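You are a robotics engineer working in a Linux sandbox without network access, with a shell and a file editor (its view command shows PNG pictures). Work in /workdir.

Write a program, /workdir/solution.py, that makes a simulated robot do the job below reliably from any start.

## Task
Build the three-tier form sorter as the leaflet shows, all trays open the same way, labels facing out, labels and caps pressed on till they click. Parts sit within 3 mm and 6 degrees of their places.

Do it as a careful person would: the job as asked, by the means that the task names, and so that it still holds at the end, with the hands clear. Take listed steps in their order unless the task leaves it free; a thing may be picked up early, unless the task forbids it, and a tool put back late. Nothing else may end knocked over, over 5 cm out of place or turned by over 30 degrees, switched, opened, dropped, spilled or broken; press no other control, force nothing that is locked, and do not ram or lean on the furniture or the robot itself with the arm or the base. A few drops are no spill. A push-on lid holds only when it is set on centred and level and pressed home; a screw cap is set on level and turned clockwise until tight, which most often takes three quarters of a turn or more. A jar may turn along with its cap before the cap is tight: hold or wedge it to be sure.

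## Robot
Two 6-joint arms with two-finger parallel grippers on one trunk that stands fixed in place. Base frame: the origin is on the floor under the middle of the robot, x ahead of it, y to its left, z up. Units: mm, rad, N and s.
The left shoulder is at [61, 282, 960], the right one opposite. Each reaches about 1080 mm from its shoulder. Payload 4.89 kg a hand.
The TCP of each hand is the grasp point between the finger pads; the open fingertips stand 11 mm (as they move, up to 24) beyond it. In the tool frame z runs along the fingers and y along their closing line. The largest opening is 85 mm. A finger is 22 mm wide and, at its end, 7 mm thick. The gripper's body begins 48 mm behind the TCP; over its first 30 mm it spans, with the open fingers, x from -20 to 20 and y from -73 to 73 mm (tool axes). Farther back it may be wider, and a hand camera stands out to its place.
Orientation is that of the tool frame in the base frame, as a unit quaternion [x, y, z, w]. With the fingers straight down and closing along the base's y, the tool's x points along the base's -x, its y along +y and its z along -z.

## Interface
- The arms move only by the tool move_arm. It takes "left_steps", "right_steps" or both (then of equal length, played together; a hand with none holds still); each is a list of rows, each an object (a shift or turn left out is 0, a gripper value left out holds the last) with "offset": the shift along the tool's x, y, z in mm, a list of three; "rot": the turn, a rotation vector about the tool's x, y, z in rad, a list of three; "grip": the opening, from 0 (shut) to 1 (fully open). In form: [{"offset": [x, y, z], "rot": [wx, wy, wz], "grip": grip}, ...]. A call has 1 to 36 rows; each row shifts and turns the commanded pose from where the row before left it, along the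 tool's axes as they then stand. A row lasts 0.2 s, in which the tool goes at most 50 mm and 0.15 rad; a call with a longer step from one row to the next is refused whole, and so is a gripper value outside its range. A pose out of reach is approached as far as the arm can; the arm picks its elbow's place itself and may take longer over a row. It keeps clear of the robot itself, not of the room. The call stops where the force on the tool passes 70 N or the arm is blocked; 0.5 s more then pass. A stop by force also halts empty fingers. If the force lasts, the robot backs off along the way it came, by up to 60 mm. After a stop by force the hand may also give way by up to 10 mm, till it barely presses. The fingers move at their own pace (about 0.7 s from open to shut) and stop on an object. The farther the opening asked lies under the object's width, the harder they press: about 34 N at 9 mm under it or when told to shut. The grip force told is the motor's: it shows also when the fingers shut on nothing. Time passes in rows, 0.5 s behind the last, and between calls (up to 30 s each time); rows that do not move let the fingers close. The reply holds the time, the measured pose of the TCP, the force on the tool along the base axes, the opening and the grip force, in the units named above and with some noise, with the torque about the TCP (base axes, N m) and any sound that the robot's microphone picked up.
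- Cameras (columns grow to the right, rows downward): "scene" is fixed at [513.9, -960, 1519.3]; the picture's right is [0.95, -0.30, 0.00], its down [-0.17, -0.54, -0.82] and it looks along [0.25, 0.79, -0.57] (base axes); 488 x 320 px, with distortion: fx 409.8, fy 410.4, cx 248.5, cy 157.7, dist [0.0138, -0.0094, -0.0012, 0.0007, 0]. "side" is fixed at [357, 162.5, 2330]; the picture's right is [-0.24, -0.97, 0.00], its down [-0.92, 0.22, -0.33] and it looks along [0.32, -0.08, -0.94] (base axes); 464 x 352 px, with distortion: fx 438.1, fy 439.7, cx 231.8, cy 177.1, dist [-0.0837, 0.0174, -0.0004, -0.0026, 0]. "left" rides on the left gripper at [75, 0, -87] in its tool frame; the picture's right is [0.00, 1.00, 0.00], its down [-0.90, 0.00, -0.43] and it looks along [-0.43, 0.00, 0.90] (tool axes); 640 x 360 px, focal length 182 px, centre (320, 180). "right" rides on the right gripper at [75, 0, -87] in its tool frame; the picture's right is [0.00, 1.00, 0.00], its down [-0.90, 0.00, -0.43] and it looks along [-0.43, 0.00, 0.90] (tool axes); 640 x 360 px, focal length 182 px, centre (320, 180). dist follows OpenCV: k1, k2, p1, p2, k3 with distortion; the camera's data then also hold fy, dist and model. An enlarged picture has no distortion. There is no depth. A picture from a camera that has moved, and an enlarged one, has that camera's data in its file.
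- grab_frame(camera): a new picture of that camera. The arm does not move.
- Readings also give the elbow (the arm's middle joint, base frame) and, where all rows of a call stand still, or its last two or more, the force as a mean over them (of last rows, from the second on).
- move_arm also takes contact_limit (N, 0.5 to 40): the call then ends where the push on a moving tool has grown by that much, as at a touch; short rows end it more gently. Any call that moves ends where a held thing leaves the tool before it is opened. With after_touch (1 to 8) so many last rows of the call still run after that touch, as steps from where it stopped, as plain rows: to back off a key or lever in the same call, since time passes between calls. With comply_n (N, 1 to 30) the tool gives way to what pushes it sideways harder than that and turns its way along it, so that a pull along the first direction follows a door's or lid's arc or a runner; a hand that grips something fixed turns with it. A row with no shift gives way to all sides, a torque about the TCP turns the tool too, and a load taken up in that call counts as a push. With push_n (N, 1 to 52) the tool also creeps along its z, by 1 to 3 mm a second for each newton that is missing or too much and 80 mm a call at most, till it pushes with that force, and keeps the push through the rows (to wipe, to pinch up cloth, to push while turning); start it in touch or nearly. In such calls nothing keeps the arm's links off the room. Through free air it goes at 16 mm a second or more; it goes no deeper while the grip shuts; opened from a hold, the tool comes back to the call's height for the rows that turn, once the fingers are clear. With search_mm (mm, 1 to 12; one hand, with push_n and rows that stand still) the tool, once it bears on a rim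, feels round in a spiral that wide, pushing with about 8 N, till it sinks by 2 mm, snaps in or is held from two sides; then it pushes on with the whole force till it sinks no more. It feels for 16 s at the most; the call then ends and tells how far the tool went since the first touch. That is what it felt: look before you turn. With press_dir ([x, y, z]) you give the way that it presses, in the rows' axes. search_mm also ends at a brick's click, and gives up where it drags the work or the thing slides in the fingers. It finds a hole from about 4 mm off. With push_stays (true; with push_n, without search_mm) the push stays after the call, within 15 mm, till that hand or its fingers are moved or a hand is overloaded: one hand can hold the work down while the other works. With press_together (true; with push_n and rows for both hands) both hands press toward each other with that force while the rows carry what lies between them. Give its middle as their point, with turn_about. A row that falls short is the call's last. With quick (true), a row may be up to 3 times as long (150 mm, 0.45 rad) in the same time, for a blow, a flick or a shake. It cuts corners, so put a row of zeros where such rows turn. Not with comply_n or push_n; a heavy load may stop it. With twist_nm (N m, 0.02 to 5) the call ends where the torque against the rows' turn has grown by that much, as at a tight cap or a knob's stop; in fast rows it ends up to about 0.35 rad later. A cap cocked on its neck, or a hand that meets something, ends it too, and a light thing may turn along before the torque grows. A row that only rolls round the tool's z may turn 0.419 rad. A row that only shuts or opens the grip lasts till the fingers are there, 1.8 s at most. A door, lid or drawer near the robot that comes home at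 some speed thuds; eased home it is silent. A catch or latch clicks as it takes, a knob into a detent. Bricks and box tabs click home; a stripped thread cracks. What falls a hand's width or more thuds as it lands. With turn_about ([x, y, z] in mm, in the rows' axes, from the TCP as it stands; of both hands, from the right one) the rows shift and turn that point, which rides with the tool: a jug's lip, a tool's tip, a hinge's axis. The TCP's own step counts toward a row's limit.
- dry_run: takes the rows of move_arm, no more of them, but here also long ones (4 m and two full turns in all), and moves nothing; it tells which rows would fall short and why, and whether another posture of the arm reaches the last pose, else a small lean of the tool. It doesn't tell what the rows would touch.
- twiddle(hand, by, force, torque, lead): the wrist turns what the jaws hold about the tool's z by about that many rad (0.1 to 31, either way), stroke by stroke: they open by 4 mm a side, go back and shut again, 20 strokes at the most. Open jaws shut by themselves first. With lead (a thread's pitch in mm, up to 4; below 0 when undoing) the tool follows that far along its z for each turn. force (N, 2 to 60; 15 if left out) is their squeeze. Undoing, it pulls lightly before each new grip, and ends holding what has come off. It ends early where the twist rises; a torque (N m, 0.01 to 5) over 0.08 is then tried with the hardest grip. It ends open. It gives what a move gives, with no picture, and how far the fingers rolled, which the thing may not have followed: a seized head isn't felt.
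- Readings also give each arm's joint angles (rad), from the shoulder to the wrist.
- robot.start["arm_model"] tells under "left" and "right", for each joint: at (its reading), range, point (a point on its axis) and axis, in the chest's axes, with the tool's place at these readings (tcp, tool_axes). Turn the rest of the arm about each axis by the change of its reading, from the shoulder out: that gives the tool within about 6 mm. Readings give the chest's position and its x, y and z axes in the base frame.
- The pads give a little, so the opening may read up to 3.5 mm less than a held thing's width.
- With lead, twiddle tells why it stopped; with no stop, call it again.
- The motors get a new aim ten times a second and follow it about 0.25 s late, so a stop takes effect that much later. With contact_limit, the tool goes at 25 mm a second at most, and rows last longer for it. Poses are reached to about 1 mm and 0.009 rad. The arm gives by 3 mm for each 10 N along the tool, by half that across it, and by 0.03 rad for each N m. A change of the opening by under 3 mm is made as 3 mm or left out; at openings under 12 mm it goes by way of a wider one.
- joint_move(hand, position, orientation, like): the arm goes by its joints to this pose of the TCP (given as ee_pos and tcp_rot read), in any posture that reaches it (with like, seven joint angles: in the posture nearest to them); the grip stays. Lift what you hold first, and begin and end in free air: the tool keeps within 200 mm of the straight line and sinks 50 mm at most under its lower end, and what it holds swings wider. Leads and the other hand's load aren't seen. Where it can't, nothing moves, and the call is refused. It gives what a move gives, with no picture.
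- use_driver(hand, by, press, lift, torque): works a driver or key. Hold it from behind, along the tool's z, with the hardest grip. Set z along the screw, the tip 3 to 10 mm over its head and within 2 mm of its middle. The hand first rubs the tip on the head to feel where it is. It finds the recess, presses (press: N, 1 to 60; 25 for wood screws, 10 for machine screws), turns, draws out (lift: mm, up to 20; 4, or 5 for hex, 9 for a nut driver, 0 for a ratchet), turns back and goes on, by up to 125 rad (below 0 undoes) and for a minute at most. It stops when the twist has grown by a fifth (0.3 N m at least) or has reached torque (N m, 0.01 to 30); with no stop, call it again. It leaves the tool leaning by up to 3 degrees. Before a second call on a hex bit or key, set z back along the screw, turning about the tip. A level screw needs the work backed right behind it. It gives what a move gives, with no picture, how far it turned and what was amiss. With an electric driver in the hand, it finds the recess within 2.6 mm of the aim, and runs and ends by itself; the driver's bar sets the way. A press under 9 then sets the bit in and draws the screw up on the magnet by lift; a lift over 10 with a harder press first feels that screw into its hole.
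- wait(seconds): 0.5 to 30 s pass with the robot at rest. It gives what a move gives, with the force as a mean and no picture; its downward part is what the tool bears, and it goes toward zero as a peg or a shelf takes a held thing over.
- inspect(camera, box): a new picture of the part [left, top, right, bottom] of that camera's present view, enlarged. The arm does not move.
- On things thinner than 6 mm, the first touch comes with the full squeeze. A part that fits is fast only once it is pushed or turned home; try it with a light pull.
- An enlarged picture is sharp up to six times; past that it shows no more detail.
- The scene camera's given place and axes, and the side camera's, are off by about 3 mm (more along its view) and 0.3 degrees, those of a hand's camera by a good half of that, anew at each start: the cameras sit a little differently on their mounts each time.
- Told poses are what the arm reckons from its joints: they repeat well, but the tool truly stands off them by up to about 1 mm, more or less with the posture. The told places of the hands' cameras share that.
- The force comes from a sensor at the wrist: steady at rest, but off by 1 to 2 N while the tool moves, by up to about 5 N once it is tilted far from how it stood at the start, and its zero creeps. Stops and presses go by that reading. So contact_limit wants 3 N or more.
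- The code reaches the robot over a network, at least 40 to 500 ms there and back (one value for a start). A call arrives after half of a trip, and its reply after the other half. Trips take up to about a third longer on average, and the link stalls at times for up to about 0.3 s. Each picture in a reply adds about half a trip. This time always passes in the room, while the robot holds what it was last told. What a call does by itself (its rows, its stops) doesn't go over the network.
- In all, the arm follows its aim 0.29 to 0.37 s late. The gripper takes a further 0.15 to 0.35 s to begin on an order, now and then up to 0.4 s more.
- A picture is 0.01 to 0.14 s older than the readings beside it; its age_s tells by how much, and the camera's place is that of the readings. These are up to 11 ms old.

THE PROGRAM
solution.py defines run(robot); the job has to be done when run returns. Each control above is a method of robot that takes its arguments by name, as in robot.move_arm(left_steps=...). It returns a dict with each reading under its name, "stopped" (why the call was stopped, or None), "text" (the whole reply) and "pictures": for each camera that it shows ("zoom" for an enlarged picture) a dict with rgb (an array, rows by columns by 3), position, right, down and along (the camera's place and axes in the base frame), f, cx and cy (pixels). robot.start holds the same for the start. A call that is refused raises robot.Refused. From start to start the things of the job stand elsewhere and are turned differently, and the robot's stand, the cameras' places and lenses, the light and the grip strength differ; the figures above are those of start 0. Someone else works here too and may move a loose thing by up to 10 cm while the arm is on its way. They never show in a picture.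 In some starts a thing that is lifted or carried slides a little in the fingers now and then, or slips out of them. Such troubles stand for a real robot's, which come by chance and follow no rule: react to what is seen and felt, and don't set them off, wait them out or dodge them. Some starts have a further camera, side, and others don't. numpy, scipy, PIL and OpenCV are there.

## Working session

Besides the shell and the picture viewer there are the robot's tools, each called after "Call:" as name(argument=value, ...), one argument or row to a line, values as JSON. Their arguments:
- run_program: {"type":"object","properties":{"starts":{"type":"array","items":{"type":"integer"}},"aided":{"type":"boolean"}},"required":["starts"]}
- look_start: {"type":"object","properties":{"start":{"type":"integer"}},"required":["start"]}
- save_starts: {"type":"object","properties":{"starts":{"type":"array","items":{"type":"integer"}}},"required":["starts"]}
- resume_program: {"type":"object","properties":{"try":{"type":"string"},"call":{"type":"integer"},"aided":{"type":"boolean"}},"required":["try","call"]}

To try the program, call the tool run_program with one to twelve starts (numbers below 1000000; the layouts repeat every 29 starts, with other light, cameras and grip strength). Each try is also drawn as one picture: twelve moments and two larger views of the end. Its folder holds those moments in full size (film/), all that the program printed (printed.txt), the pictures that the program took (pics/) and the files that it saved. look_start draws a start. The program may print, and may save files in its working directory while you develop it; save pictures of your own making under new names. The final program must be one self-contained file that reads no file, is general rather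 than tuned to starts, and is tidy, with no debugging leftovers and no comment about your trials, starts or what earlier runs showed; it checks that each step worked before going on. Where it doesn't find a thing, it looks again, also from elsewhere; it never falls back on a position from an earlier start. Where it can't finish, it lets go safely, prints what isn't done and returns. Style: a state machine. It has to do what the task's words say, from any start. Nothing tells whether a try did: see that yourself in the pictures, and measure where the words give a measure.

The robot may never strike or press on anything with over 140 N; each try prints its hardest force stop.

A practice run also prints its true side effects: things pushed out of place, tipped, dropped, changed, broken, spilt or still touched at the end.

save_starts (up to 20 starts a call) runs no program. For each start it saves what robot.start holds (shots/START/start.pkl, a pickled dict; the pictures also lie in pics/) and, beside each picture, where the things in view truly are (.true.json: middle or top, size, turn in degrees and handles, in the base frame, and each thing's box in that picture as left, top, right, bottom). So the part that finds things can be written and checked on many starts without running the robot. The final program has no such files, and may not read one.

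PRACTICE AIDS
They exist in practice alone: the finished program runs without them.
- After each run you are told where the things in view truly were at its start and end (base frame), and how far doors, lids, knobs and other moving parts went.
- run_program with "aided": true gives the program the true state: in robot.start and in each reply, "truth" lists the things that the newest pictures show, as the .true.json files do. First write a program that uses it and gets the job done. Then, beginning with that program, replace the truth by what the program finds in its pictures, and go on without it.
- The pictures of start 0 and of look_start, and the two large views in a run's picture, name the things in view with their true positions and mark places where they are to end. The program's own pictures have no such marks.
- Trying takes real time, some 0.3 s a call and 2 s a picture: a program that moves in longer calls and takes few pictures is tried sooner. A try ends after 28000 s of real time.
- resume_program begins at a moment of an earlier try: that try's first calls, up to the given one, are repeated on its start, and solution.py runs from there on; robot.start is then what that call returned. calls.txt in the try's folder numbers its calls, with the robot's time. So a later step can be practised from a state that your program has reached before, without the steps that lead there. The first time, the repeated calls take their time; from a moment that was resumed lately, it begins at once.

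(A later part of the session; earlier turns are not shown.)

View /workdir/tmp/side_0.png

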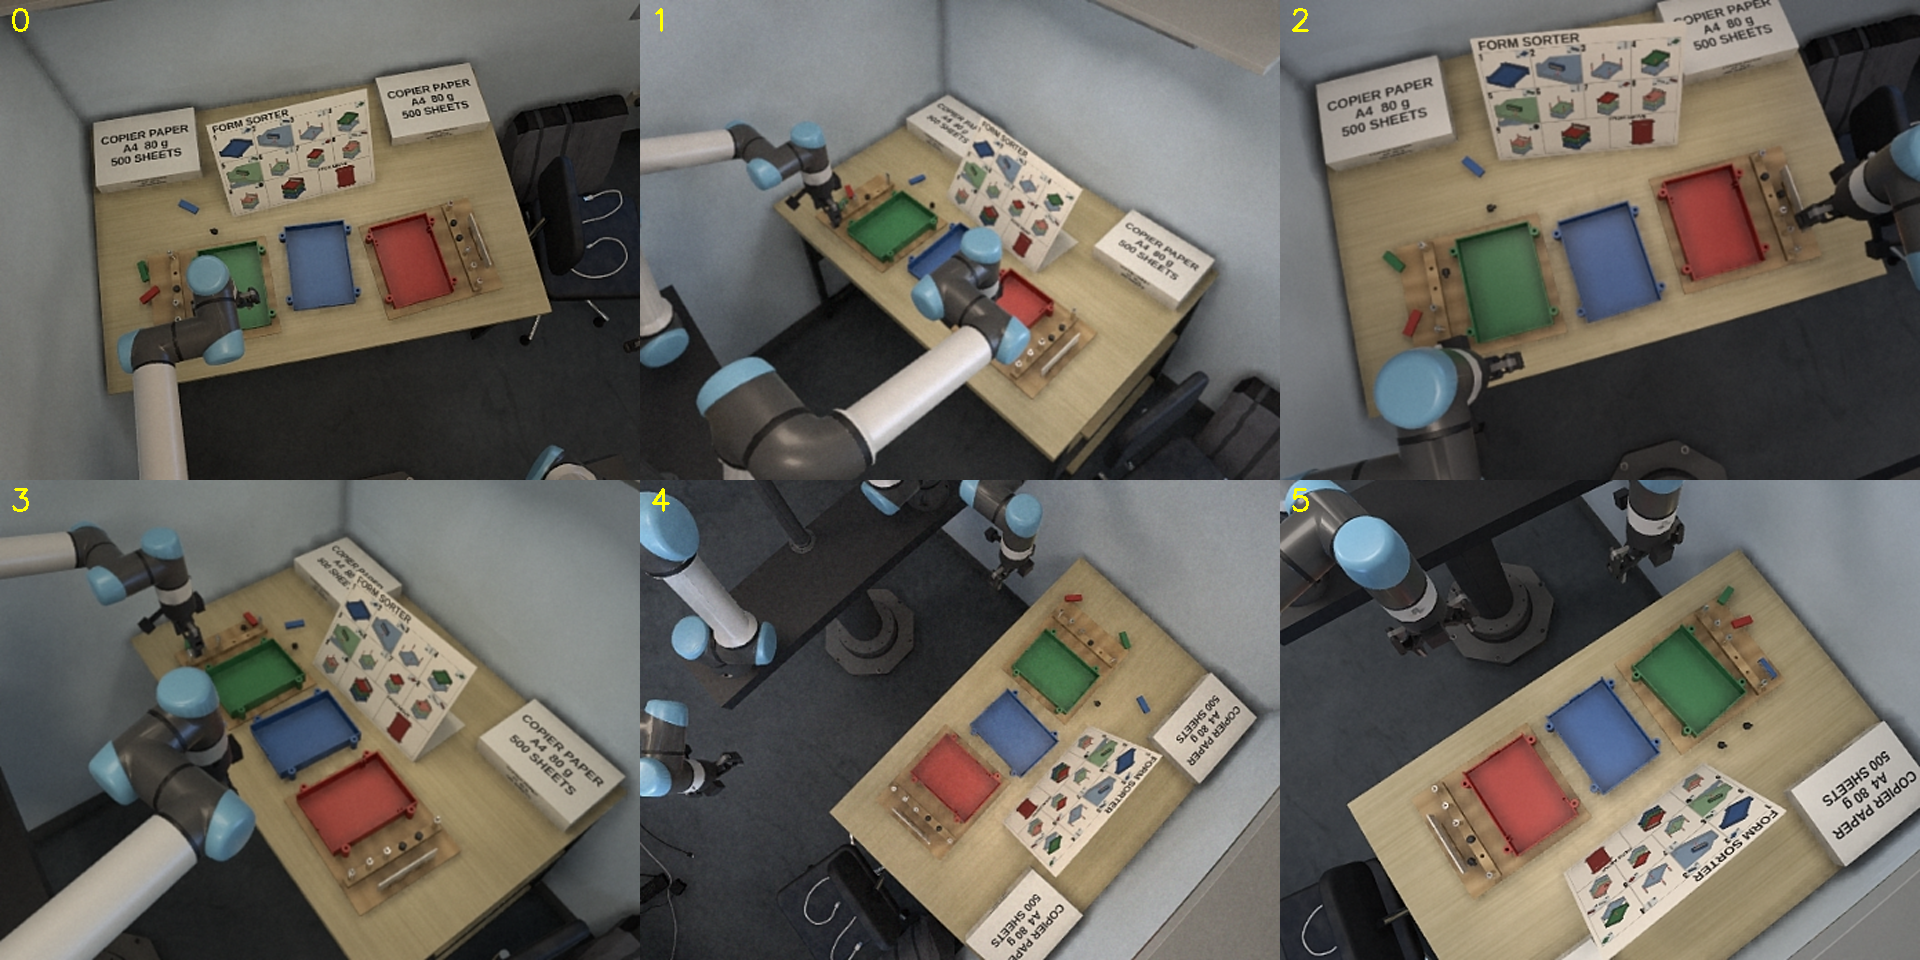

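View /workdir/tmp/side_6.png

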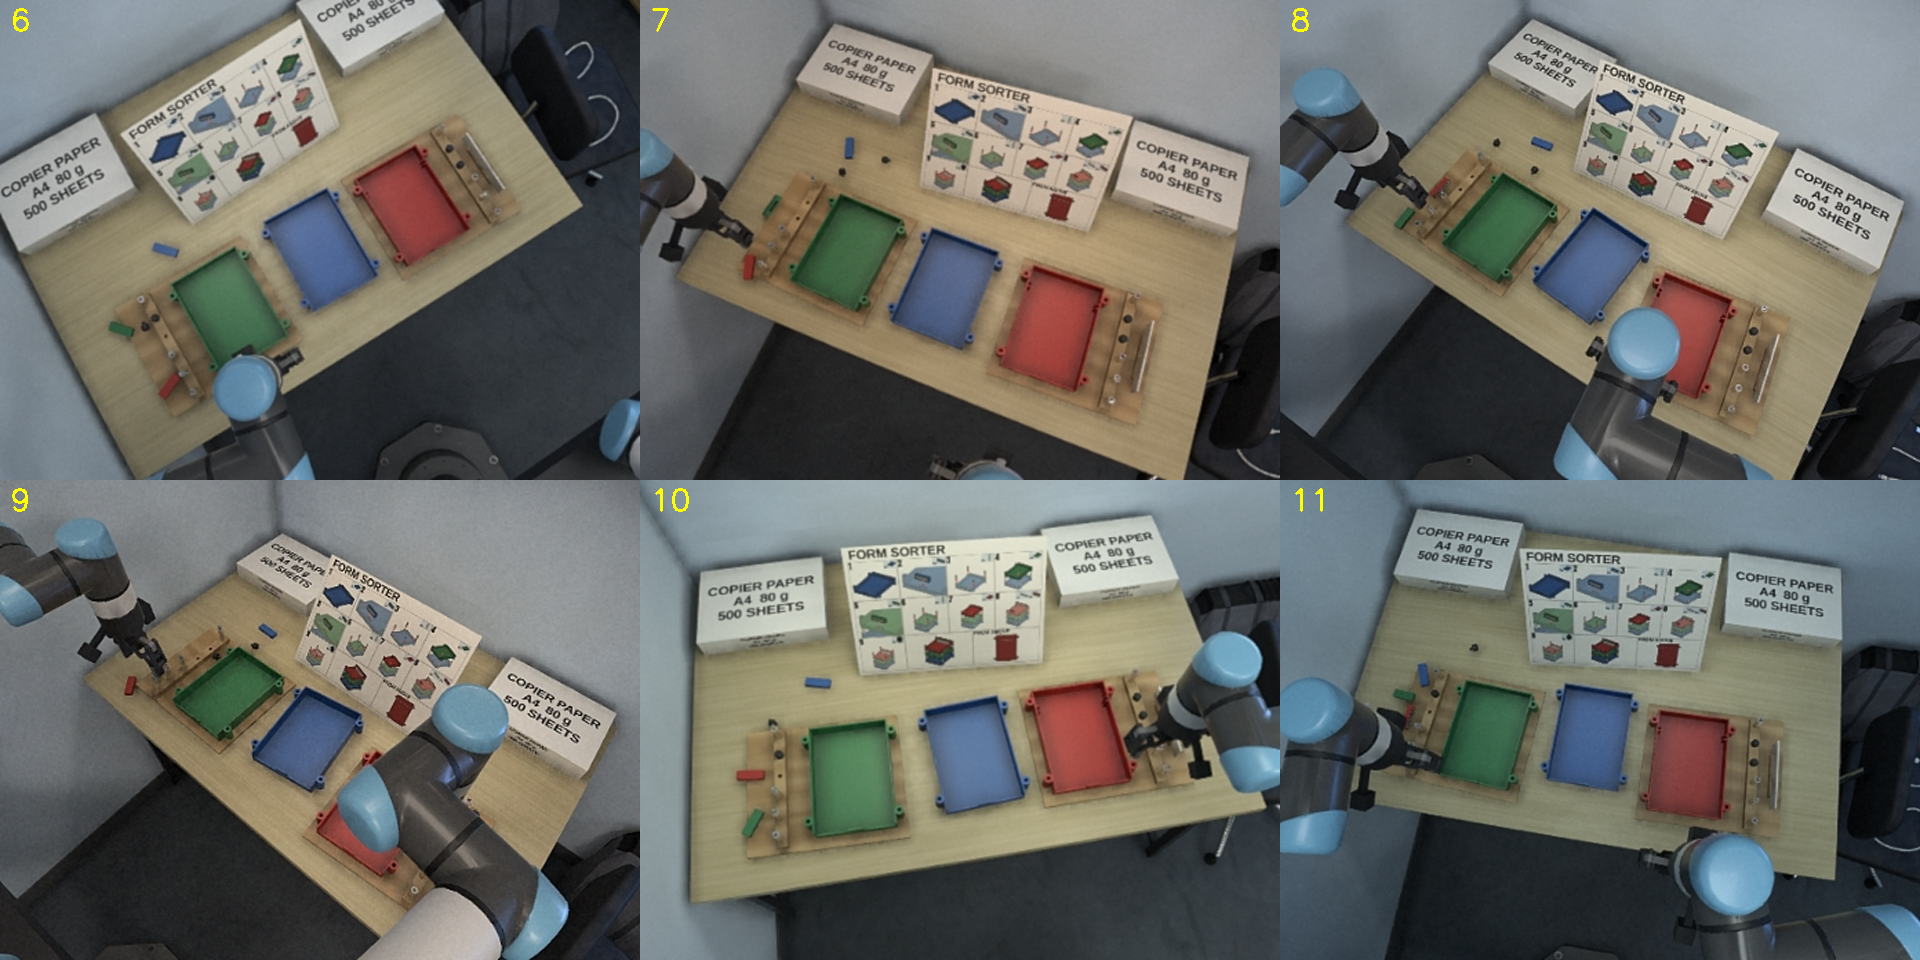

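```bash
cd /workdir; cat > tmp/tr.py <<'E'
import json,glob
for i in range(29):
    T={}
    for f in glob.glob(f'shots/{i}/pics/*.true.json'):
        for t in json.load(open(f))['things']:
            T[(t['name'],tuple(t['centre']))]=t
    print('---',i)
    out=[]
    for k in sorted(T):
        t=T[k]
        if t['name']=='riser' and t['tilt']==0 and t['centre'][2]==784: continue
        out.append(f"{t['name'].replace(' form tray','T').replace(' label clip','L').replace('corner ','')} {[int(x) for x in t['centre']]} y{int(t['yaw'])} t{t['tilt']}")
    print('; '.join(out), '| risers',sum(1 for k in T if k[0]=='riser'))
E
python3 tmp/tr.py
```

```text
--- 0
blueT [830, 50, 758] y-96 t0; blueL [1090, 369, 746] y-132 t90; cap [851, 437, 767] y177 t0; divider [789, -393, 768] y2 t0; greenT [819, 288, 766] y-93 t0; greenL [927, 521, 750] y-173 t119; redT [782, -193, 766] y-88 t0; redL [856, 513, 754] y-67 t84 | risers 8
--- 1
blueT [872, 144, 758] y-81 t0; blueL [996, 507, 746] y-6 t90; cap [808, 522, 767] y-173 t0; divider [889, -291, 768] y7 t0; greenT [804, 370, 766] y-83 t0; greenL [727, 556, 754] y-150 t90; redT [866, -92, 766] y-83 t0; redL [782, 593, 754] y-104 t90 | risers 8
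--- 2
blueT [774, -15, 758] y-90 t0; blueL [1084, 218, 746] y33 t90; cap [973, 201, 749] y92 t90; divider [783, -464, 768] y-2 t0; greenT [797, 216, 766] y-93 t0; greenL [916, 443, 752] y-146 t101; redT [790, -264, 766] y-92 t0; redL [769, 433, 754] y141 t90 | risers 8
--- 3
blueT [857, 70, 758] y-94 t0; blueL [1060, 425, 746] y-20 t90; cap [924, 491, 757] y-146 t90; divider [830, -368, 768] y-3 t0; greenT [843, 302, 766] y-90 t0; greenL [760, 537, 752] y68 t86; redT [841, -168, 766] y-93 t0; redL [959, 515, 754] y-89 t90 | risers 8
--- 4
blueT [849, 73, 758] y-89 t0; blueL [1072, 452, 746] y-16 t90; cap [806, 459, 767] y-175 t0; divider [843, -357, 768] y5 t0; greenT [795, 307, 766] y-85 t0; greenL [878, 560, 750] y-28 t81; redT [827, -158, 766] y-85 t0; redL [658, 535, 751] y55 t83 | risers 8
--- 5
blueT [787, 52, 758] y-83 t0; blueL [844, 493, 758] y5 t0; cap [951, 292, 749] y-131 t90; divider [832, -381, 768] y5 t0; greenT [773, 301, 766] y-79 t0; greenL [623, 514, 751] y115 t93; redT [814, -182, 766] y-85 t0; redL [707, 509, 754] y84 t87 | risers 8
--- 6
blueT [823, -32, 758] y-92 t0; blueL [1009, 271, 746] y42 t90; cap [878, 393, 757] y-115 t90; divider [798, -463, 768] y-1 t0; greenT [810, 211, 766] y-90 t0; greenL [900, 443, 753] y-139 t101; redT [801, -263, 766] y-91 t0; redL [735, 410, 754] y-66 t90 | risers 8
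--- 7
blueT [843, -8, 758] y-88 t0; blueL [1084, 366, 746] y25 t90; cap [1013, 347, 749] y38 t90; divider [862, -457, 768] y4 t0; greenT [831, 229, 766] y-91 t0; greenL [865, 461, 751] y177 t128; redT [850, -257, 766] y-86 t0; redL [707, 426, 754] y25 t90 | risers 8
--- 8
blueT [808, -33, 758] y-96 t0; blueL [1038, 262, 746] y97 t90; cap [956, 231, 749] y94 t90; divider [788, -486, 768] y7 t0; greenT [777, 205, 766] y-93 t0; greenL [674, 430, 754] y1 t90; redT [764, -287, 766] y-83 t0; redL [788, 405, 758] y-3 t0 | risers 8
--- 9
blueT [831, -102, 758] y-86 t0; blueL [1058, 214, 746] y-98 t90; cap [893, 257, 757] y-167 t90; divider [764, -543, 768] y0 t0; greenT [819, 142, 766] y-94 t0; greenL [766, 360, 754] y39 t90; redT [765, -343, 766] y-90 t0; redL [686, 383, 746] y38 t90 | risers 8
--- 10
blueT [832, -6, 758] y-89 t0; blueL [1077, 300, 746] y-107 t90; cap [995, 410, 749] y-150 t90; divider [814, -438, 768] y-2 t0; greenT [827, 251, 766] y-94 t0; greenL [772, 466, 754] y-34 t90; redT [822, -238, 766] y-92 t0; redL [879, 464, 754] y80 t90 | risers 8
--- 11
blueT [807, 130, 758] y-86 t0; blueL [869, 570, 754] y-153 t90; cap [968, 471, 749] y34 t90; divider [808, -304, 768] y5 t0; greenT [756, 368, 766] y-90 t0; greenL [808, 599, 753] y86 t89; redT [791, -104, 766] y-85 t0; redL [755, 568, 758] y0 t0 | risers 8
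--- 12
blueT [858, 0, 758] y-94 t0; blueL [947, 429, 758] y-5 t0; cap [876, 385, 767] y175 t0; divider [801, -426, 768] y-1 t0; greenT [840, 238, 766] y-95 t0; greenL [729, 454, 754] y-42 t90; redT [805, -226, 766] y-91 t0; redL [858, 437, 758] y-5 t0 | risers 8
--- 13
blueT [803, 27, 758] y-93 t0; blueL [1008, 450, 746] y-56 t90; cap [793, 382, 757] y-78 t90; divider [818, -410, 768] y1 t0; greenT [782, 261, 766] y-87 t0; greenL [855, 487, 754] y121 t90; redT [813, -210, 766] y-89 t0; redL [707, 494, 751] y-158 t105 | risers 8
--- 14
blueT [818, 1, 758] y-89 t0; blueL [1068, 283, 746] y-140 t90; cap [956, 226, 749] y-49 t90; divider [793, -431, 768] y-3 t0; greenT [788, 232, 766] y-90 t0; greenL [637, 462, 751] y115 t77; redT [803, -232, 766] y-93 t0; redL [732, 437, 754] y24 t90 | risers 8
--- 15
blueT [863, 35, 758] y90 t0; blueL [1004, 297, 746] y162 t90; cap [932, 448, 752] y10 t134; divider [824, -409, 768] y3 t0; greenT [825, 271, 766] y96 t0; greenL [669, 466, 754] y-164 t90; redT [813, -209, 766] y-87 t0; redL [850, 485, 754] y143 t90 | risers 8
--- 16
blueT [851, -68, 758] y-95 t0; blueL [1039, 225, 746] y38 t90; cap [981, 277, 749] y-47 t90; divider [784, -490, 768] y-6 t0; greenT [825, 183, 766] y-93 t0; greenL [723, 398, 754] y112 t90; redT [805, -291, 766] y-96 t0; redL [868, 379, 754] y-91 t90 | risers 8
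--- 17
blueT [822, 77, 758] y-79 t0; blueL [842, 516, 758] y5 t0; cap [933, 399, 749] y62 t90; divider [828, -370, 768] y5 t0; greenT [771, 308, 766] y-85 t0; greenL [664, 532, 751] y9 t53; redT [812, -170, 766] y-85 t0; redL [753, 507, 758] y5 t0 | risers 8
--- 18
blueT [834, 15, 758] y-90 t0; blueL [1012, 334, 746] y9 t90; cap [988, 237, 749] y-176 t53; divider [813, -423, 768] y2 t0; greenT [812, 250, 766] y-90 t0; greenL [722, 449, 758] y0 t0; redT [804, -223, 766] y-88 t0; redL [662, 477, 750] y91 t62 | risers 8
--- 19
blueT [795, 63, 758] y-85 t0; blueL [912, 496, 758] y-1 t0; cap [1000, 460, 749] y34 t90; divider [805, -384, 768] y0 t0; greenT [818, 298, 766] y-91 t0; greenL [679, 534, 752] y124 t90; redT [806, -184, 766] y-90 t0; redL [843, 499, 754] y98 t90 | risers 8
--- 20
blueT [820, 11, 758] y-95 t0; blueL [981, 462, 746] y-160 t90; cap [967, 233, 749] y-113 t90; divider [814, -428, 768] y4 t0; greenT [772, 255, 766] y-92 t0; greenL [700, 476, 754] y120 t90; redT [800, -229, 766] y-86 t0; redL [781, 455, 758] y-2 t0 | risers 8
--- 21
blueT [854, -9, 758] y-93 t0; blueL [957, 413, 758] y-3 t0; cap [1039, 253, 749] y-157 t90; divider [819, -451, 768] y-3 t0; greenT [856, 218, 766] y-93 t0; greenL [733, 449, 754] y-114 t90; redT [830, -251, 766] y-93 t0; redL [793, 432, 754] y162 t90 | risers 8
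--- 22
blueT [881, 123, 758] y-83 t0; blueL [1043, 513, 746] y-69 t90; cap [875, 490, 757] y-84 t90; divider [883, -304, 768] y6 t0; greenT [817, 362, 766] y-86 t0; greenL [885, 580, 754] y-35 t90; redT [862, -105, 766] y-84 t0; redL [933, 600, 753] y-96 t92 | risers 8
--- 23
blueT [830, 97, 758] y-86 t0; blueL [890, 531, 754] y-38 t90; cap [947, 480, 749] y-125 t90; divider [804, -355, 768] y3 t0; greenT [770, 338, 766] y98 t0; greenL [696, 542, 754] y50 t90; redT [792, -155, 766] y-87 t0; redL [783, 565, 752] y-68 t86 | risers 8
--- 24
blueT [821, 57, 758] y-87 t0; blueL [1105, 427, 746] y91 t90; cap [966, 430, 749] y-148 t90; divider [837, -385, 768] y2 t0; greenT [816, 285, 766] y-88 t0; greenL [829, 504, 754] y99 t90; redT [830, -185, 766] y-88 t0; redL [893, 522, 751] y-167 t109 | risers 8
--- 25
blueT [844, 93, 758] y-86 t0; blueL [1039, 374, 746] y-142 t90; cap [954, 469, 749] y-14 t90; divider [842, -341, 768] y-1 t0; greenT [821, 329, 766] y-79 t0; greenL [696, 509, 758] y11 t0; redT [844, -141, 766] y-91 t0; redL [894, 559, 754] y-156 t90 | risers 8
--- 26
blueT [829, 58, 758] y-92 t0; blueL [929, 505, 758] y2 t0; cap [863, 453, 767] y-178 t0; divider [856, -378, 768] y4 t0; greenT [844, 303, 766] y-88 t0; greenL [730, 516, 754] y110 t90; redT [841, -179, 766] y-86 t0; redL [855, 531, 754] y-120 t98 | risers 8
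--- 27
blueT [800, -13, 758] y-95 t0; blueL [1038, 295, 746] y26 t90; cap [868, 336, 757] y-120 t90; divider [758, -445, 768] y-3 t0; greenT [801, 234, 766] y-93 t0; greenL [737, 459, 754] y83 t90; redT [767, -245, 766] y-93 t0; redL [874, 462, 752] y-171 t112 | risers 8
--- 28
blueT [883, 47, 758] y-86 t0; blueL [922, 486, 758] y4 t0; cap [1066, 398, 749] y15 t90; divider [889, -379, 768] y5 t0; greenT [846, 280, 766] y-86 t0; greenL [834, 524, 750] y-174 t180; redT [873, -179, 766] y-85 t0; redL [752, 512, 752] y115 t94 | risers 8
```

```bash
cd /workdir; cat > solution.py <<'E'
import numpy as np
def run(robot):
    r=robot.inspect(camera='side',box=[390//2+0,35,520//2+20,100])
    print(r['text'])
    print({k:v for k,v in r['pictures']['zoom'].items() if k!='rgb'}, r['pictures']['zoom']['rgb'].shape)
    for b in ([140,35,220,95],[205,35,285,95],[140,75,220,145],[205,75,285,145]):
        r=robot.inspect(camera='side',box=b)
E

```

```text
(no output)
```

Call:
run_program(
  starts=[10],
  aided=true,
)

```text
start 10: the program ran to its end; ended at 1 s after 5 calls; force stops 0; side effects: none; picture: runs/003_start10/film.png
truly, at the start (base frame, mm): blue form tray middle [832.0, -6.0, 758.0], turned -89.0 degrees; riser middle [723.0, 408.0, 784.0], turned -94.0 degrees; riser middle [701.0, -383.0, 784.0], turned -92.0 degrees; riser middle [769.0, 406.0, 784.0], turned -94.0 degrees; riser middle [952.0, 394.0, 784.0], turned -94.0 degrees; green form tray middle [827.0, 251.0, 766.0], turned -94.0 degrees; riser middle [747.0, -385.0, 784.0], turned -92.0 degrees; riser middle [814.0, 403.0, 784.0], turned -94.0 degrees; riser middle [931.0, -393.0, 784.0], turned -92.0 degrees; riser middle [793.0, -387.0, 784.0], turned -92.0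 degrees; red form tray middle [822.0, -238.0, 766.0], turned -92.0 degrees; divider middle [814.0, -438.0, 768.0], turned -2.0 degrees; blue label clip middle [1077.0, 300.0, 746.0], turned -107.0 degrees; green label clip middle [772.0, 466.0, 754.0], turned -34.0 degrees; red label clip middle [879.0, 464.0, 754.0], turned 80.0 degrees; corner cap middle [995.0, 410.0, 749.0], turned -150.0 degrees
truly, at the end (base frame, mm): blue form tray middle [832.0, -6.0, 758.0], turned -89.0 degrees; riser middle [723.0, 408.0, 784.0], turned -94.0 degrees; riser middle [701.0, -383.0, 784.0], turned -92.0 degrees; riser middle [769.0, 406.0, 784.0], turned -94.0 degrees; riser middle [952.0, 394.0, 784.0], turned -94.0 degrees; green form tray middle [827.0, 251.0, 766.0], turned -94.0 degrees; riser middle [747.0, -385.0, 784.0], turned -92.0 degrees; riser middle [814.0, 403.0, 784.0], turned -94.0 degrees; riser middle [931.0, -393.0, 784.0], turned -92.0 degrees; riser middle [793.0, -387.0, 784.0], turned -92.0 degrees; red form tray middle [822.0, -238.0, 766.0], turned -92.0 degrees; divider middle [814.0, -438.0, 768.0], turned -2.0 degrees; blue label clip middle [1077.0, 300.0, 746.0], turned -107.0 degrees; green label clip middle [772.0, 466.0, 754.0], turned -34.0 degrees; red label clip middle [879.0, 464.0, 754.0], turned 80.0 degrees; corner cap middle [995.0, 410.0, 749.0], turned -150.0 degrees
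5.37 times; it has an f, cx and cy of its own
{'position': array([ 365.4,  122.8, 1948.7]), 'right': array([-0.2006, -0.9797,  0.    ]), 'down': array([-0.8873,  0.1817, -0.4239]), 'along': array([ 0.4153, -0.085 , -0.9057]), 'f': 2353.7, 'cx': 200.0, 'cy': 768.0, 'age_s': 0.034} (354, 464, 3)
```

```bash
cd /workdir; ls -R runs/003_start10; cat runs/003_start10/calls.txt; python3 -c "
from PIL import Image; import numpy as np,glob
f=sorted(glob.glob('runs/003_start10/pics/*zoom*.png'));print(f)
im=[np.array(Image.open(x).convert('RGB')) for x in f[1:]]
print([i.shape for i in im])
H=max(i.shape[0] for i in im);W=max(i.shape[1] for i in im)
o=np.zeros((2*H,2*W,3),np.uint8)
for k,i in enumerate(im): o[(k//2)*H:(k//2)*H+i.shape[0],(k%2)*W:(k%2)*W+i.shape[1]]=i
Image.fromarray(o).resize((W*4,H*4),Image.LANCZOS).save('tmp/a.png')
"
```

```text
runs/003_start10:
calls.txt
film
film.png
pics
printed.txt
solution.py

runs/003_start10/film:
00_0s.png
01_0s.png
02_0s.png
03_0s.png
04_0s.png
05_0s.png
06_1s.png
07_1s.png
08_1s.png
09_1s.png
10_1s.png
11_1s.png

runs/003_start10/pics:
000_left.json
000_left.png
000_right.json
000_right.png
000_scene.json
000_scene.png
000_side.json
000_side.png
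001_zoom.json
001_zoom.png
002_zoom.json
002_zoom.png
003_zoom.json
003_zoom.png
004_zoom.json
004_zoom.png
005_zoom.json
005_zoom.png
1 0.1 s inspect
2 0.1 s inspect
3 0.2 s inspect
4 0.4 s inspect
5 0.5 s inspect
['runs/003_start10/pics/001_zoom.png', 'runs/003_start10/pics/002_zoom.png', 'runs/003_start10/pics/003_zoom.png', 'runs/003_start10/pics/004_zoom.png', 'runs/003_start10/pics/005_zoom.png']
[(354, 464, 3), (354, 464, 3), (354, 464, 3), (354, 464, 3)]
```

View /workdir/tmp/a.png

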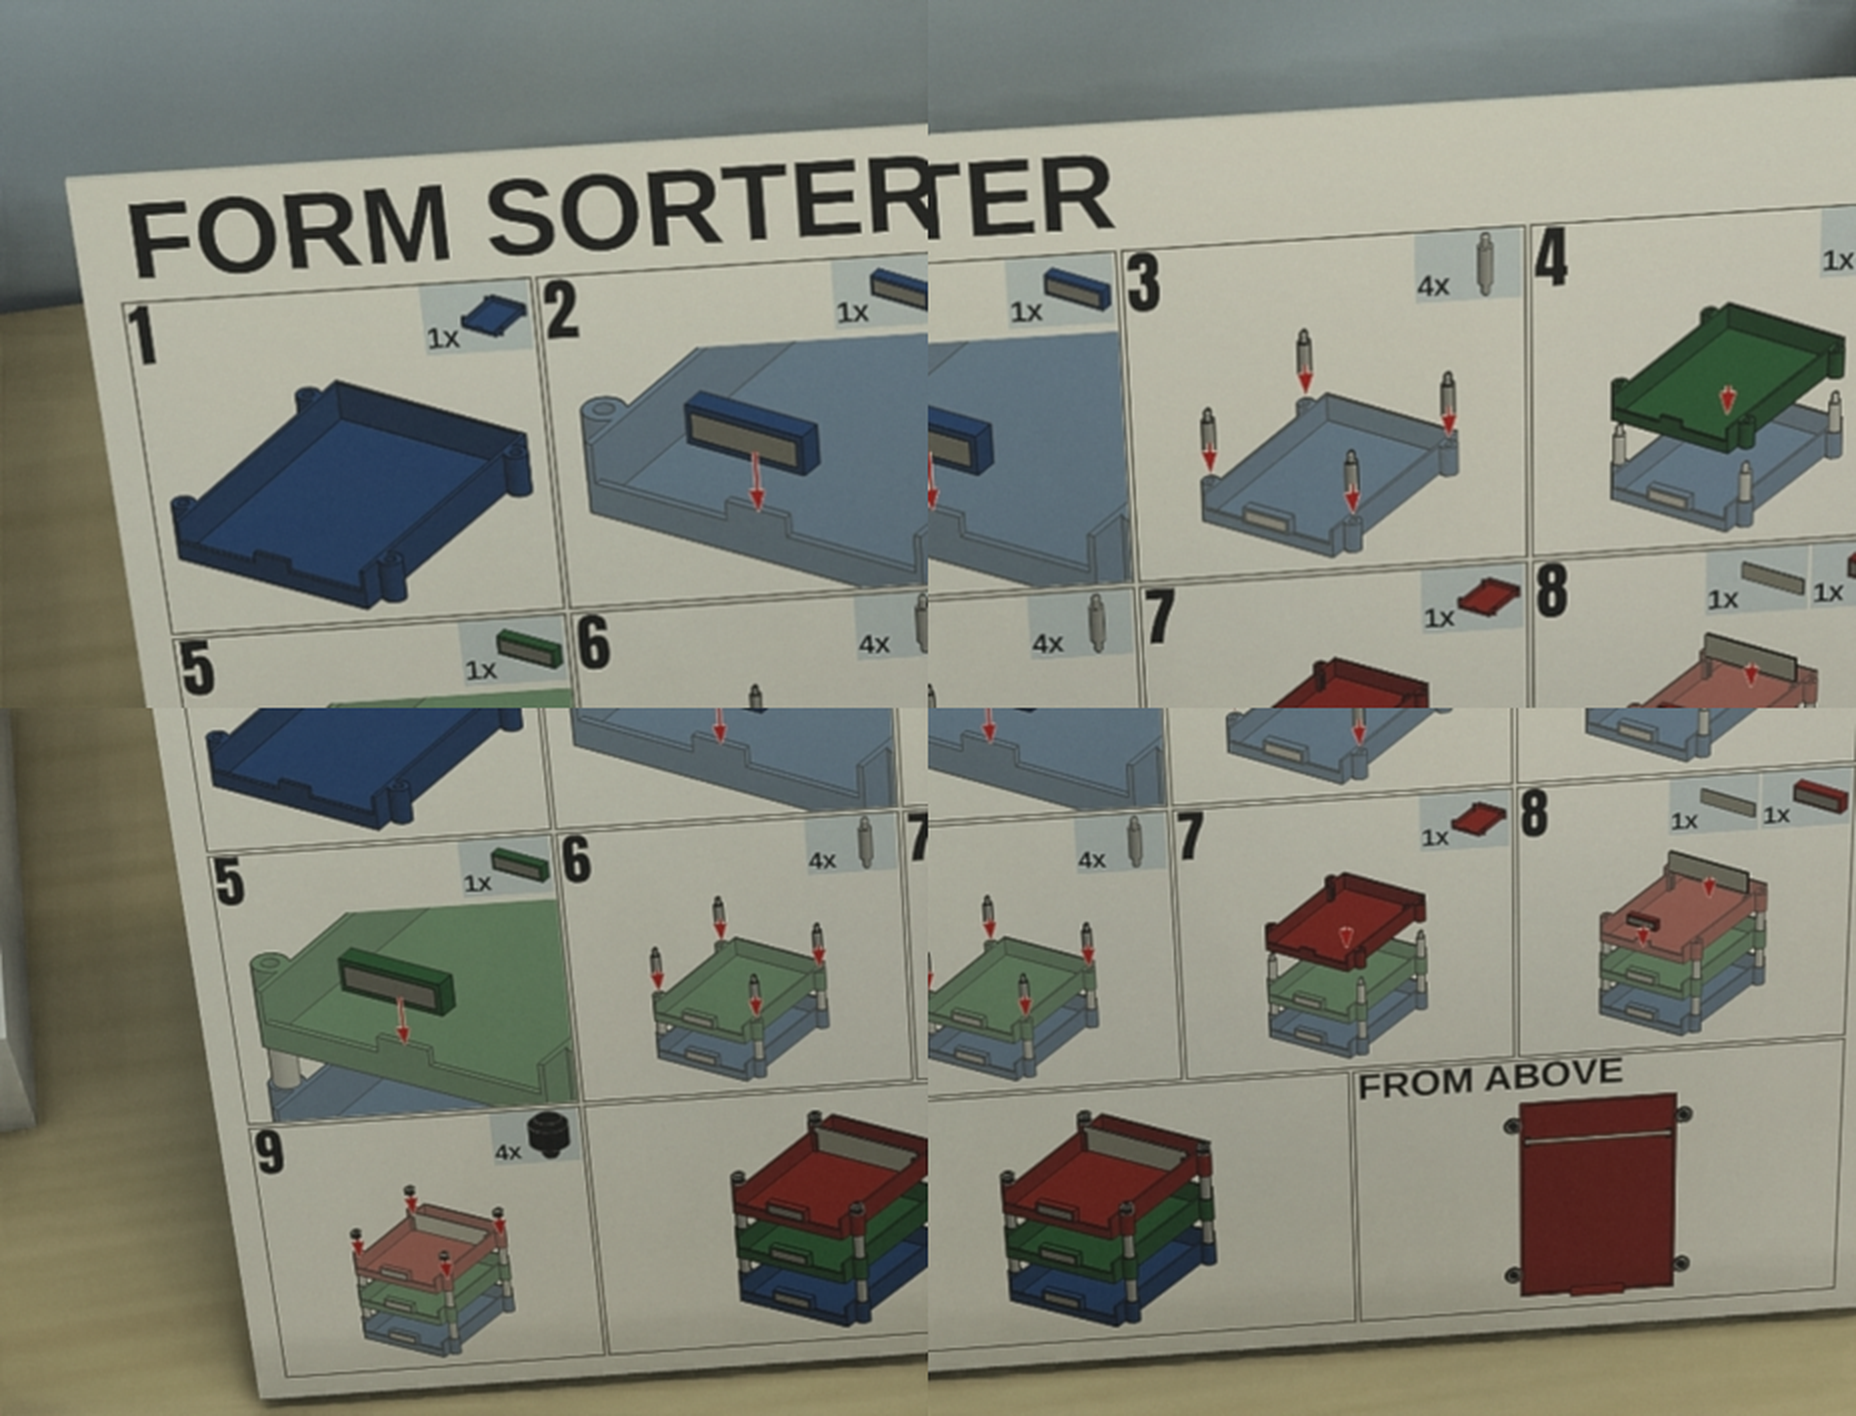

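View /workdir/runs/003_start10/film.png

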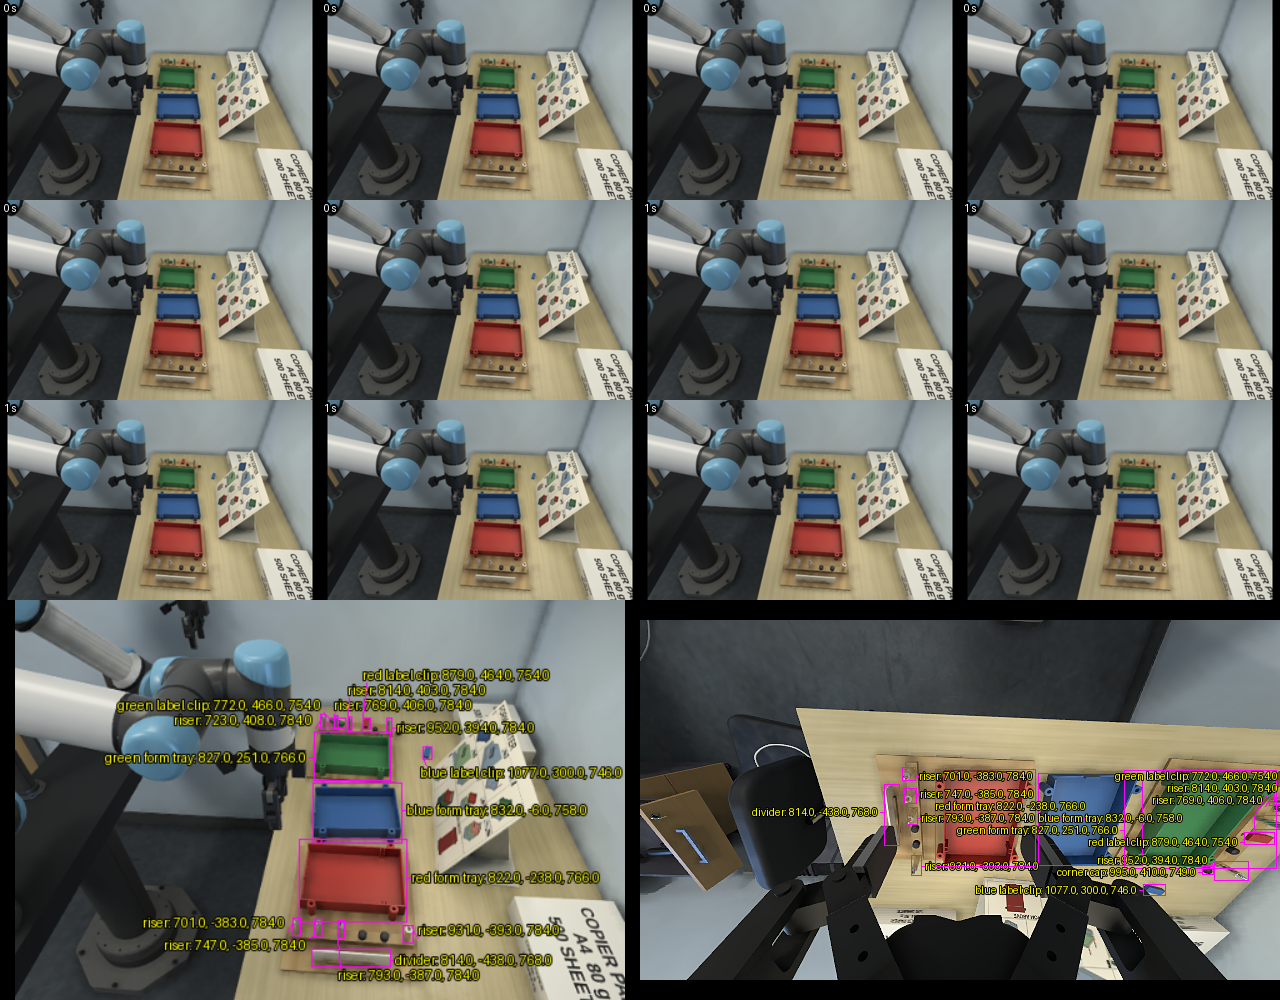

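```bash
cd /workdir; mkdir -p dev; cat > dev/base0.py <<'E'
import numpy as np, math, time, pickle
from scipy.spatial.transform import Rotation as Rot
DOWN=np.array([[-1.,0,0],[0,1,0],[0,0,-1]])
def Rz(a): return Rot.from_euler('z',a).as_matrix()
def Ry(a): return Rot.from_euler('y',a).as_matrix()
def Rx(a): return Rot.from_euler('x',a).as_matrix()
class B:
    def __init__(s,robot):
        s.r=robot; s.last=dict(robot.start)
    def upd(s,r):
        s.last.update({k:v for k,v in r.items()}); return r
    def pose(s,h):
        return np.array(s.last[h+'_ee_pos']),Rot.from_quat(s.last[h+'_tcp_rot']).as_matrix()
    def rows(s,p0,R0,p1,R1,step=40,astep=.13,grip=None):
        w=Rot.from_matrix(R0.T@R1).as_rotvec()
        n=max(1,math.ceil(np.linalg.norm(p1-p0)/step),math.ceil(np.linalg.norm(w)/astep))
        out=[]
        for i in range(n):
            R=R0@Rot.from_rotvec(w*i/n).as_matrix()
            d={'offset':[float(x) for x in R.T@(p1-p0)/n],'rot':[float(x) for x in w/n]}
            if grip is not None: d['grip']=grip
            out.append(d)
        return out
    def go(s,h,p,R=None,step=40,grip=None,**kw):
        p0,R0=s.pose(h)
        if R is None:R=R0
        rows=s.rows(p0,R0,np.array(p,float),R,step,grip=grip)
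        while rows:
            r=s.upd(s.r.move_arm(**{h+'_steps':rows[:36]},**kw)); rows=rows[36:]
            if r['stopped']: print('STOP',r['stopped']);break
        q,Q=s.pose(h)
        print(h,'->',np.round(p,1),'err',np.round(q-p,1),np.round(Rot.from_matrix(Q@R.T).as_rotvec(),3),'F',r[h+'_wrist_force'],'w',r[h+'_gripper_width'],'t',r['clock'])
        return r
    def look(s,h,P,half):
        p,R=s.pose(h)
        c=p+R@np.array([75,0,-87.]); A=R@np.array([[0,1,0],[-.902,0,-.4316],[-.4316,0,.902]]).T
        v=A.T@(np.array(P)-c); u=320+181.8*v[0]/v[2]; w=180+181.8*v[1]/v[2]
        hw=max(53.4,181.8*half/v[2]); hh=hw*9/16
        u=np.clip(u,hw,640-hw);w=np.clip(w,hh,360-hh)
        r=s.r.inspect(camera=h,box=[float(u-hw),float(w-hh),float(u+hw),float(w+hh)])
        return r
E
cat > dev/e1.py <<'E'
def run(robot):
    b=B(robot)
    r=b.go('right',[600,-500,1030],DOWN)
    print(r.keys()); print(r['text'])
    b.go('left',[600,300,1000],DOWN)
    b.go('left',[680,0,900],DOWN)
    r=robot.grab_frame(camera='left'); print(r.keys()); print(r['text'])
    b.go('left',[690,-6,820],DOWN)
    robot.grab_frame(camera='left')
    b.look('left',[716,-8,760],35)
    b.go('left',[760,80,820],DOWN)
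    b.look('left',[738,84,776],35)
    b.go('left',[760,80,900],DOWN)
    b.go('left',[800,450,870],DOWN)
    robot.grab_frame(camera='left')
    b.look('left',[772,466,754],35)
    b.look('left',[769,406,784],60)
    b.go('left',[900,450,870],DOWN)
    b.look('left',[879,464,754],35)
    b.look('left',[900,400,765],35)
    b.go('left',[1000,410,870],DOWN)
    b.look('left',[995,410,749],35)
    b.go('left',[700,410,1000],DOWN)
    b.go('right',[850,-390,870],DOWN)
    robot.grab_frame(camera='right')
    b.look('right',[860,-390,770],35)
    b.go('right',[900,-310,850],DOWN)
    b.look('right',[900,-320,770],35)
E
cat dev/base0.py dev/e1.py > solution.py
```

```text
(no output)
```

Call:
run_program(
  starts=[10],
  aided=true,
)

```text
start 10: the program ran to its end; ended at 27 s after 25 calls; force stops 0; side effects: none; picture: runs/004_start10/film.png
truly, at the start (base frame, mm): blue form tray middle [832.0, -6.0, 758.0], turned -89.0 degrees; riser middle [723.0, 408.0, 784.0], turned -94.0 degrees; riser middle [701.0, -383.0, 784.0], turned -92.0 degrees; riser middle [769.0, 406.0, 784.0], turned -94.0 degrees; riser middle [952.0, 394.0, 784.0], turned -94.0 degrees; green form tray middle [827.0, 251.0, 766.0], turned -94.0 degrees; riser middle [747.0, -385.0, 784.0], turned -92.0 degrees; riser middle [814.0, 403.0, 784.0], turned -94.0 degrees; riser middle [931.0, -393.0, 784.0], turned -92.0 degrees; riser middle [793.0, -387.0, 784.0], turned -92.0 degrees; red form tray middle [822.0, -238.0, 766.0], turned -92.0 degrees; divider middle [814.0, -438.0, 768.0], turned -2.0 degrees; blue label clip middle [1077.0, 300.0, 746.0], turned -107.0 degrees; green label clip middle [772.0, 466.0, 754.0], turned -34.0 degrees; red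 label clip middle [879.0, 464.0, 754.0], turned 80.0 degrees; corner cap middle [995.0, 410.0, 749.0], turned -150.0 degrees
truly, at the end (base frame, mm): blue form tray middle [832.0, -6.0, 758.0], turned -89.0 degrees; riser middle [723.0, 408.0, 784.0], turned -94.0 degrees; riser middle [701.0, -383.0, 784.0], turned -92.0 degrees; riser middle [769.0, 406.0, 784.0], turned -94.0 degrees; riser middle [952.0, 394.0, 784.0], turned -94.0 degrees; green form tray middle [827.0, 251.0, 766.0], turned -94.0 degrees; riser middle [747.0, -385.0, 784.0], turned -92.0 degrees; riser middle [814.0, 403.0, 784.0], turned -94.0 degrees; riser middle [931.0, -393.0, 784.0], turned -92.0 degrees; riser middle [793.0, -387.0, 784.0], turned -92.0 degrees; red form tray middle [822.0, -238.0, 766.0], turned -92.0 degrees; divider middle [814.0, -438.0, 768.0], turned -2.0 degrees; blue label clip middle [1077.0, 300.0, 746.0], turned -107.0 degrees; green label clip middle [772.0, 466.0, 754.0], turned -34.0 degrees; red label clip middle [879.0, 464.0, 754.0], turned 80.0 degrees; corner cap middle [995.0, 410.0, 749.0], turned -150.0 degrees
0.002 -0.002] F [-0.1, 0.0, -0.1] w 85.3 t 1.9
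dict_keys(['stopped', 'text', 'clock', 'left_ee_pos', 'left_tcp_rot', 'left_wrist_force', 'left_ft_torque', 'left_gripper_width', 'left_grasp_force', 'left_joint angles', 'left_elbow', 'right_ee_pos', 'right_tcp_rot', 'right_wrist_force', 'right_ft_torque', 'right_gripper_width', 'right_grasp_force', 'right_joint angles', 'right_elbow', "right joints allow a turn about the tool's z of", 'chest position', 'chest axes', 'truth', 'pictures'])
clock: 1.9
left_ee_pos: [298.6, 522.2, 1024.5]
left_tcp_rot: [0.0, 1.0, 0.0, 0.0]
left_wrist_force: [0.3, -0.3, 0.0]
left_ft_torque: [0.03, 0.05, 0.0]
left_gripper_width: 85.3
left_grasp_force: 0.0
left_joint angles: [-0.948, -0.684, 0.0, 2.313, 1.628, 1.571, -0.948]
left_elbow: [-91.1, 198.1, 1289.0]
right_ee_pos: [600.3, -500.2, 1030.6]
right_tcp_rot: [0.001, 1.0, 0.001, 0.001]
right_wrist_force: [-0.1, 0.0, -0.1]
right_ft_torque: [0.0, -0.01, 0.0]
right_gripper_width: 85.3
right_grasp_force: 0.0
right_joint angles: [-0.396, 0.124, 0.0, 1.728, 1.854, 1.567, -0.394]
right_elbow: [110.9, -433.8, 1382.1]
right joints allow a turn about the tool's z of: [3.316, -2.618]
chest position: [-0.2, -0.0, 959.9]
chest axes: [[1.0, -0.0001, 0.0], [0.0001, 1.0, 0.0001], [0.0, -0.0001, 1.0]]
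left -> [ 600  300 1000] err [-0.2 -0.2 -0.6] [ 0.002  0.002 -0.002] F [0.3, 0.1, 0.0] w 85.3 t 4.8
left -> [680   0 900] err [1.1 1.2 1.5] [0. 0. 0.] F [0.4, 0.7, 0.3] w 85.3 t 8.3
dict_keys(['stopped', 'text', 'taken', 'truth', 'pictures'])
taken
left -> [690  -6 820] err [-0.5 -0.2 -0.6] [0. 0. 0.] F [0.4, 0.4, 0.5] w 85.3 t 9.8
left -> [760  80 820] err [ 0.3 -1.6 -0.4] [0. 0. 0.] F [0.6, -0.1, -0.1] w 85.3 t 12.2
left -> [760  80 900] err [0.3 1.5 0.5] [0. 0. 0.] F [0.4, 0.3, 0.4] w 85.3 t 14.6
left -> [800 450 870] err [-0.8  0.1 -0.2] [-0.002  0.    -0.002] F [-0.1, 0.2, 0.0] w 85.3 t 17.3
STOP stopped in row 3 (left hand): the arm was blocked; the commanded pose is now the measured one
left -> [900 450 870] err [-15.7  -3.3   0.8] [-0.002  0.006 -0.006] F [-0.4, -0.4, 0.8] w 85.3 t 19.1
left -> [1000  410  870] err [-26.5   8.7  -0.1] [ 0.002 -0.004 -0.004] F [-0.6, -0.3, 0.7] w 85.3 t 20.8
left -> [ 700  410 1000] err [-0.6 -1.   0.3] [ 0.    -0.004  0.006] F [0.2, 0.8, 0.2] w 85.3 t 23.4
right -> [ 850 -390  870] err [ 0.7 -0.3 -0.2] [ 0.     0.    -0.002] F [0.1, 0.3, -0.1] w 85.3 t 25.9
right -> [ 900 -310  850] err [-0.1  0.6  0.4] [-0.002  0.    -0.002] F [0.0, -0.2, 0.3] w 85.3 t 27.4
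```

```bash
cd /workdir; cat > tmp/sheet.py <<'E'
import sys,glob,numpy as np,cv2,os
from PIL import Image
def sheet(files,out,cols=3,w=640):
    im=[]
    for f in files:
        a=np.array(Image.open(f).convert('RGB'))
        a=cv2.resize(a,(w,int(a.shape[0]*w/a.shape[1])),interpolation=cv2.INTER_AREA if a.shape[1]>w else cv2.INTER_CUBIC)
        cv2.putText(a,os.path.basename(f)[:-4],(5,15),0,.5,(255,255,0),1); im.append(a)
    H=max(i.shape[0] for i in im); R=(len(im)+cols-1)//cols
    o=np.zeros((R*H,cols*w,3),np.uint8)
    for k,i in enumerate(im): o[(k//cols)*H:(k//cols)*H+i.shape[0],(k%cols)*w:(k%cols+1)*w]=i
    Image.fromarray(o).save(out)
if __name__=='__main__':
    sheet(sys.argv[3:],'tmp/a.png',int(sys.argv[1]),int(sys.argv[2]))
E
ls runs/004_start10/pics/*.png; cat runs/004_start10/calls.txt | tr '\n' ';'; python3 tmp/sheet.py 3 640 $(ls runs/004_start10/pics/*.png | grep -v 000_)
```

```text
runs/004_start10/pics/000_left.png
runs/004_start10/pics/000_right.png
runs/004_start10/pics/000_scene.png
runs/004_start10/pics/000_side.png
runs/004_start10/pics/005_left.png
runs/004_start10/pics/007_left.png
runs/004_start10/pics/008_zoom.png
runs/004_start10/pics/010_zoom.png
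runs/004_start10/pics/014_left.png
runs/004_start10/pics/015_zoom.png
runs/004_start10/pics/016_zoom.png
runs/004_start10/pics/018_zoom.png
runs/004_start10/pics/019_zoom.png
runs/004_start10/pics/022_zoom.png
runs/004_start10/pics/026_right.png
runs/004_start10/pics/027_zoom.png
runs/004_start10/pics/029_zoom.png
1 1.9 s move_arm;2 4.8 s move_arm;3 8.3 s move_arm;4 8.3 s grab_frame;5 9.8 s move_arm;6 9.9 s grab_frame;7 10.0 s inspect;8 12.2 s move_arm;9 12.3 s inspect;10 14.6 s move_arm;11 17.3 s move_arm;12 17.4 s grab_frame;13 17.5 s inspect;14 17.6 s inspect;15 19.1 s move_arm;16 19.1 s inspect;17 19.2 s inspect;18 20.8 s move_arm;19 20.9 s inspect;20 23.4 s move_arm;21 25.9 s move_arm;22 25.9 s grab_frame;23 26.0 s inspect;24 27.4 s move_arm;25 27.4 s inspect;
```

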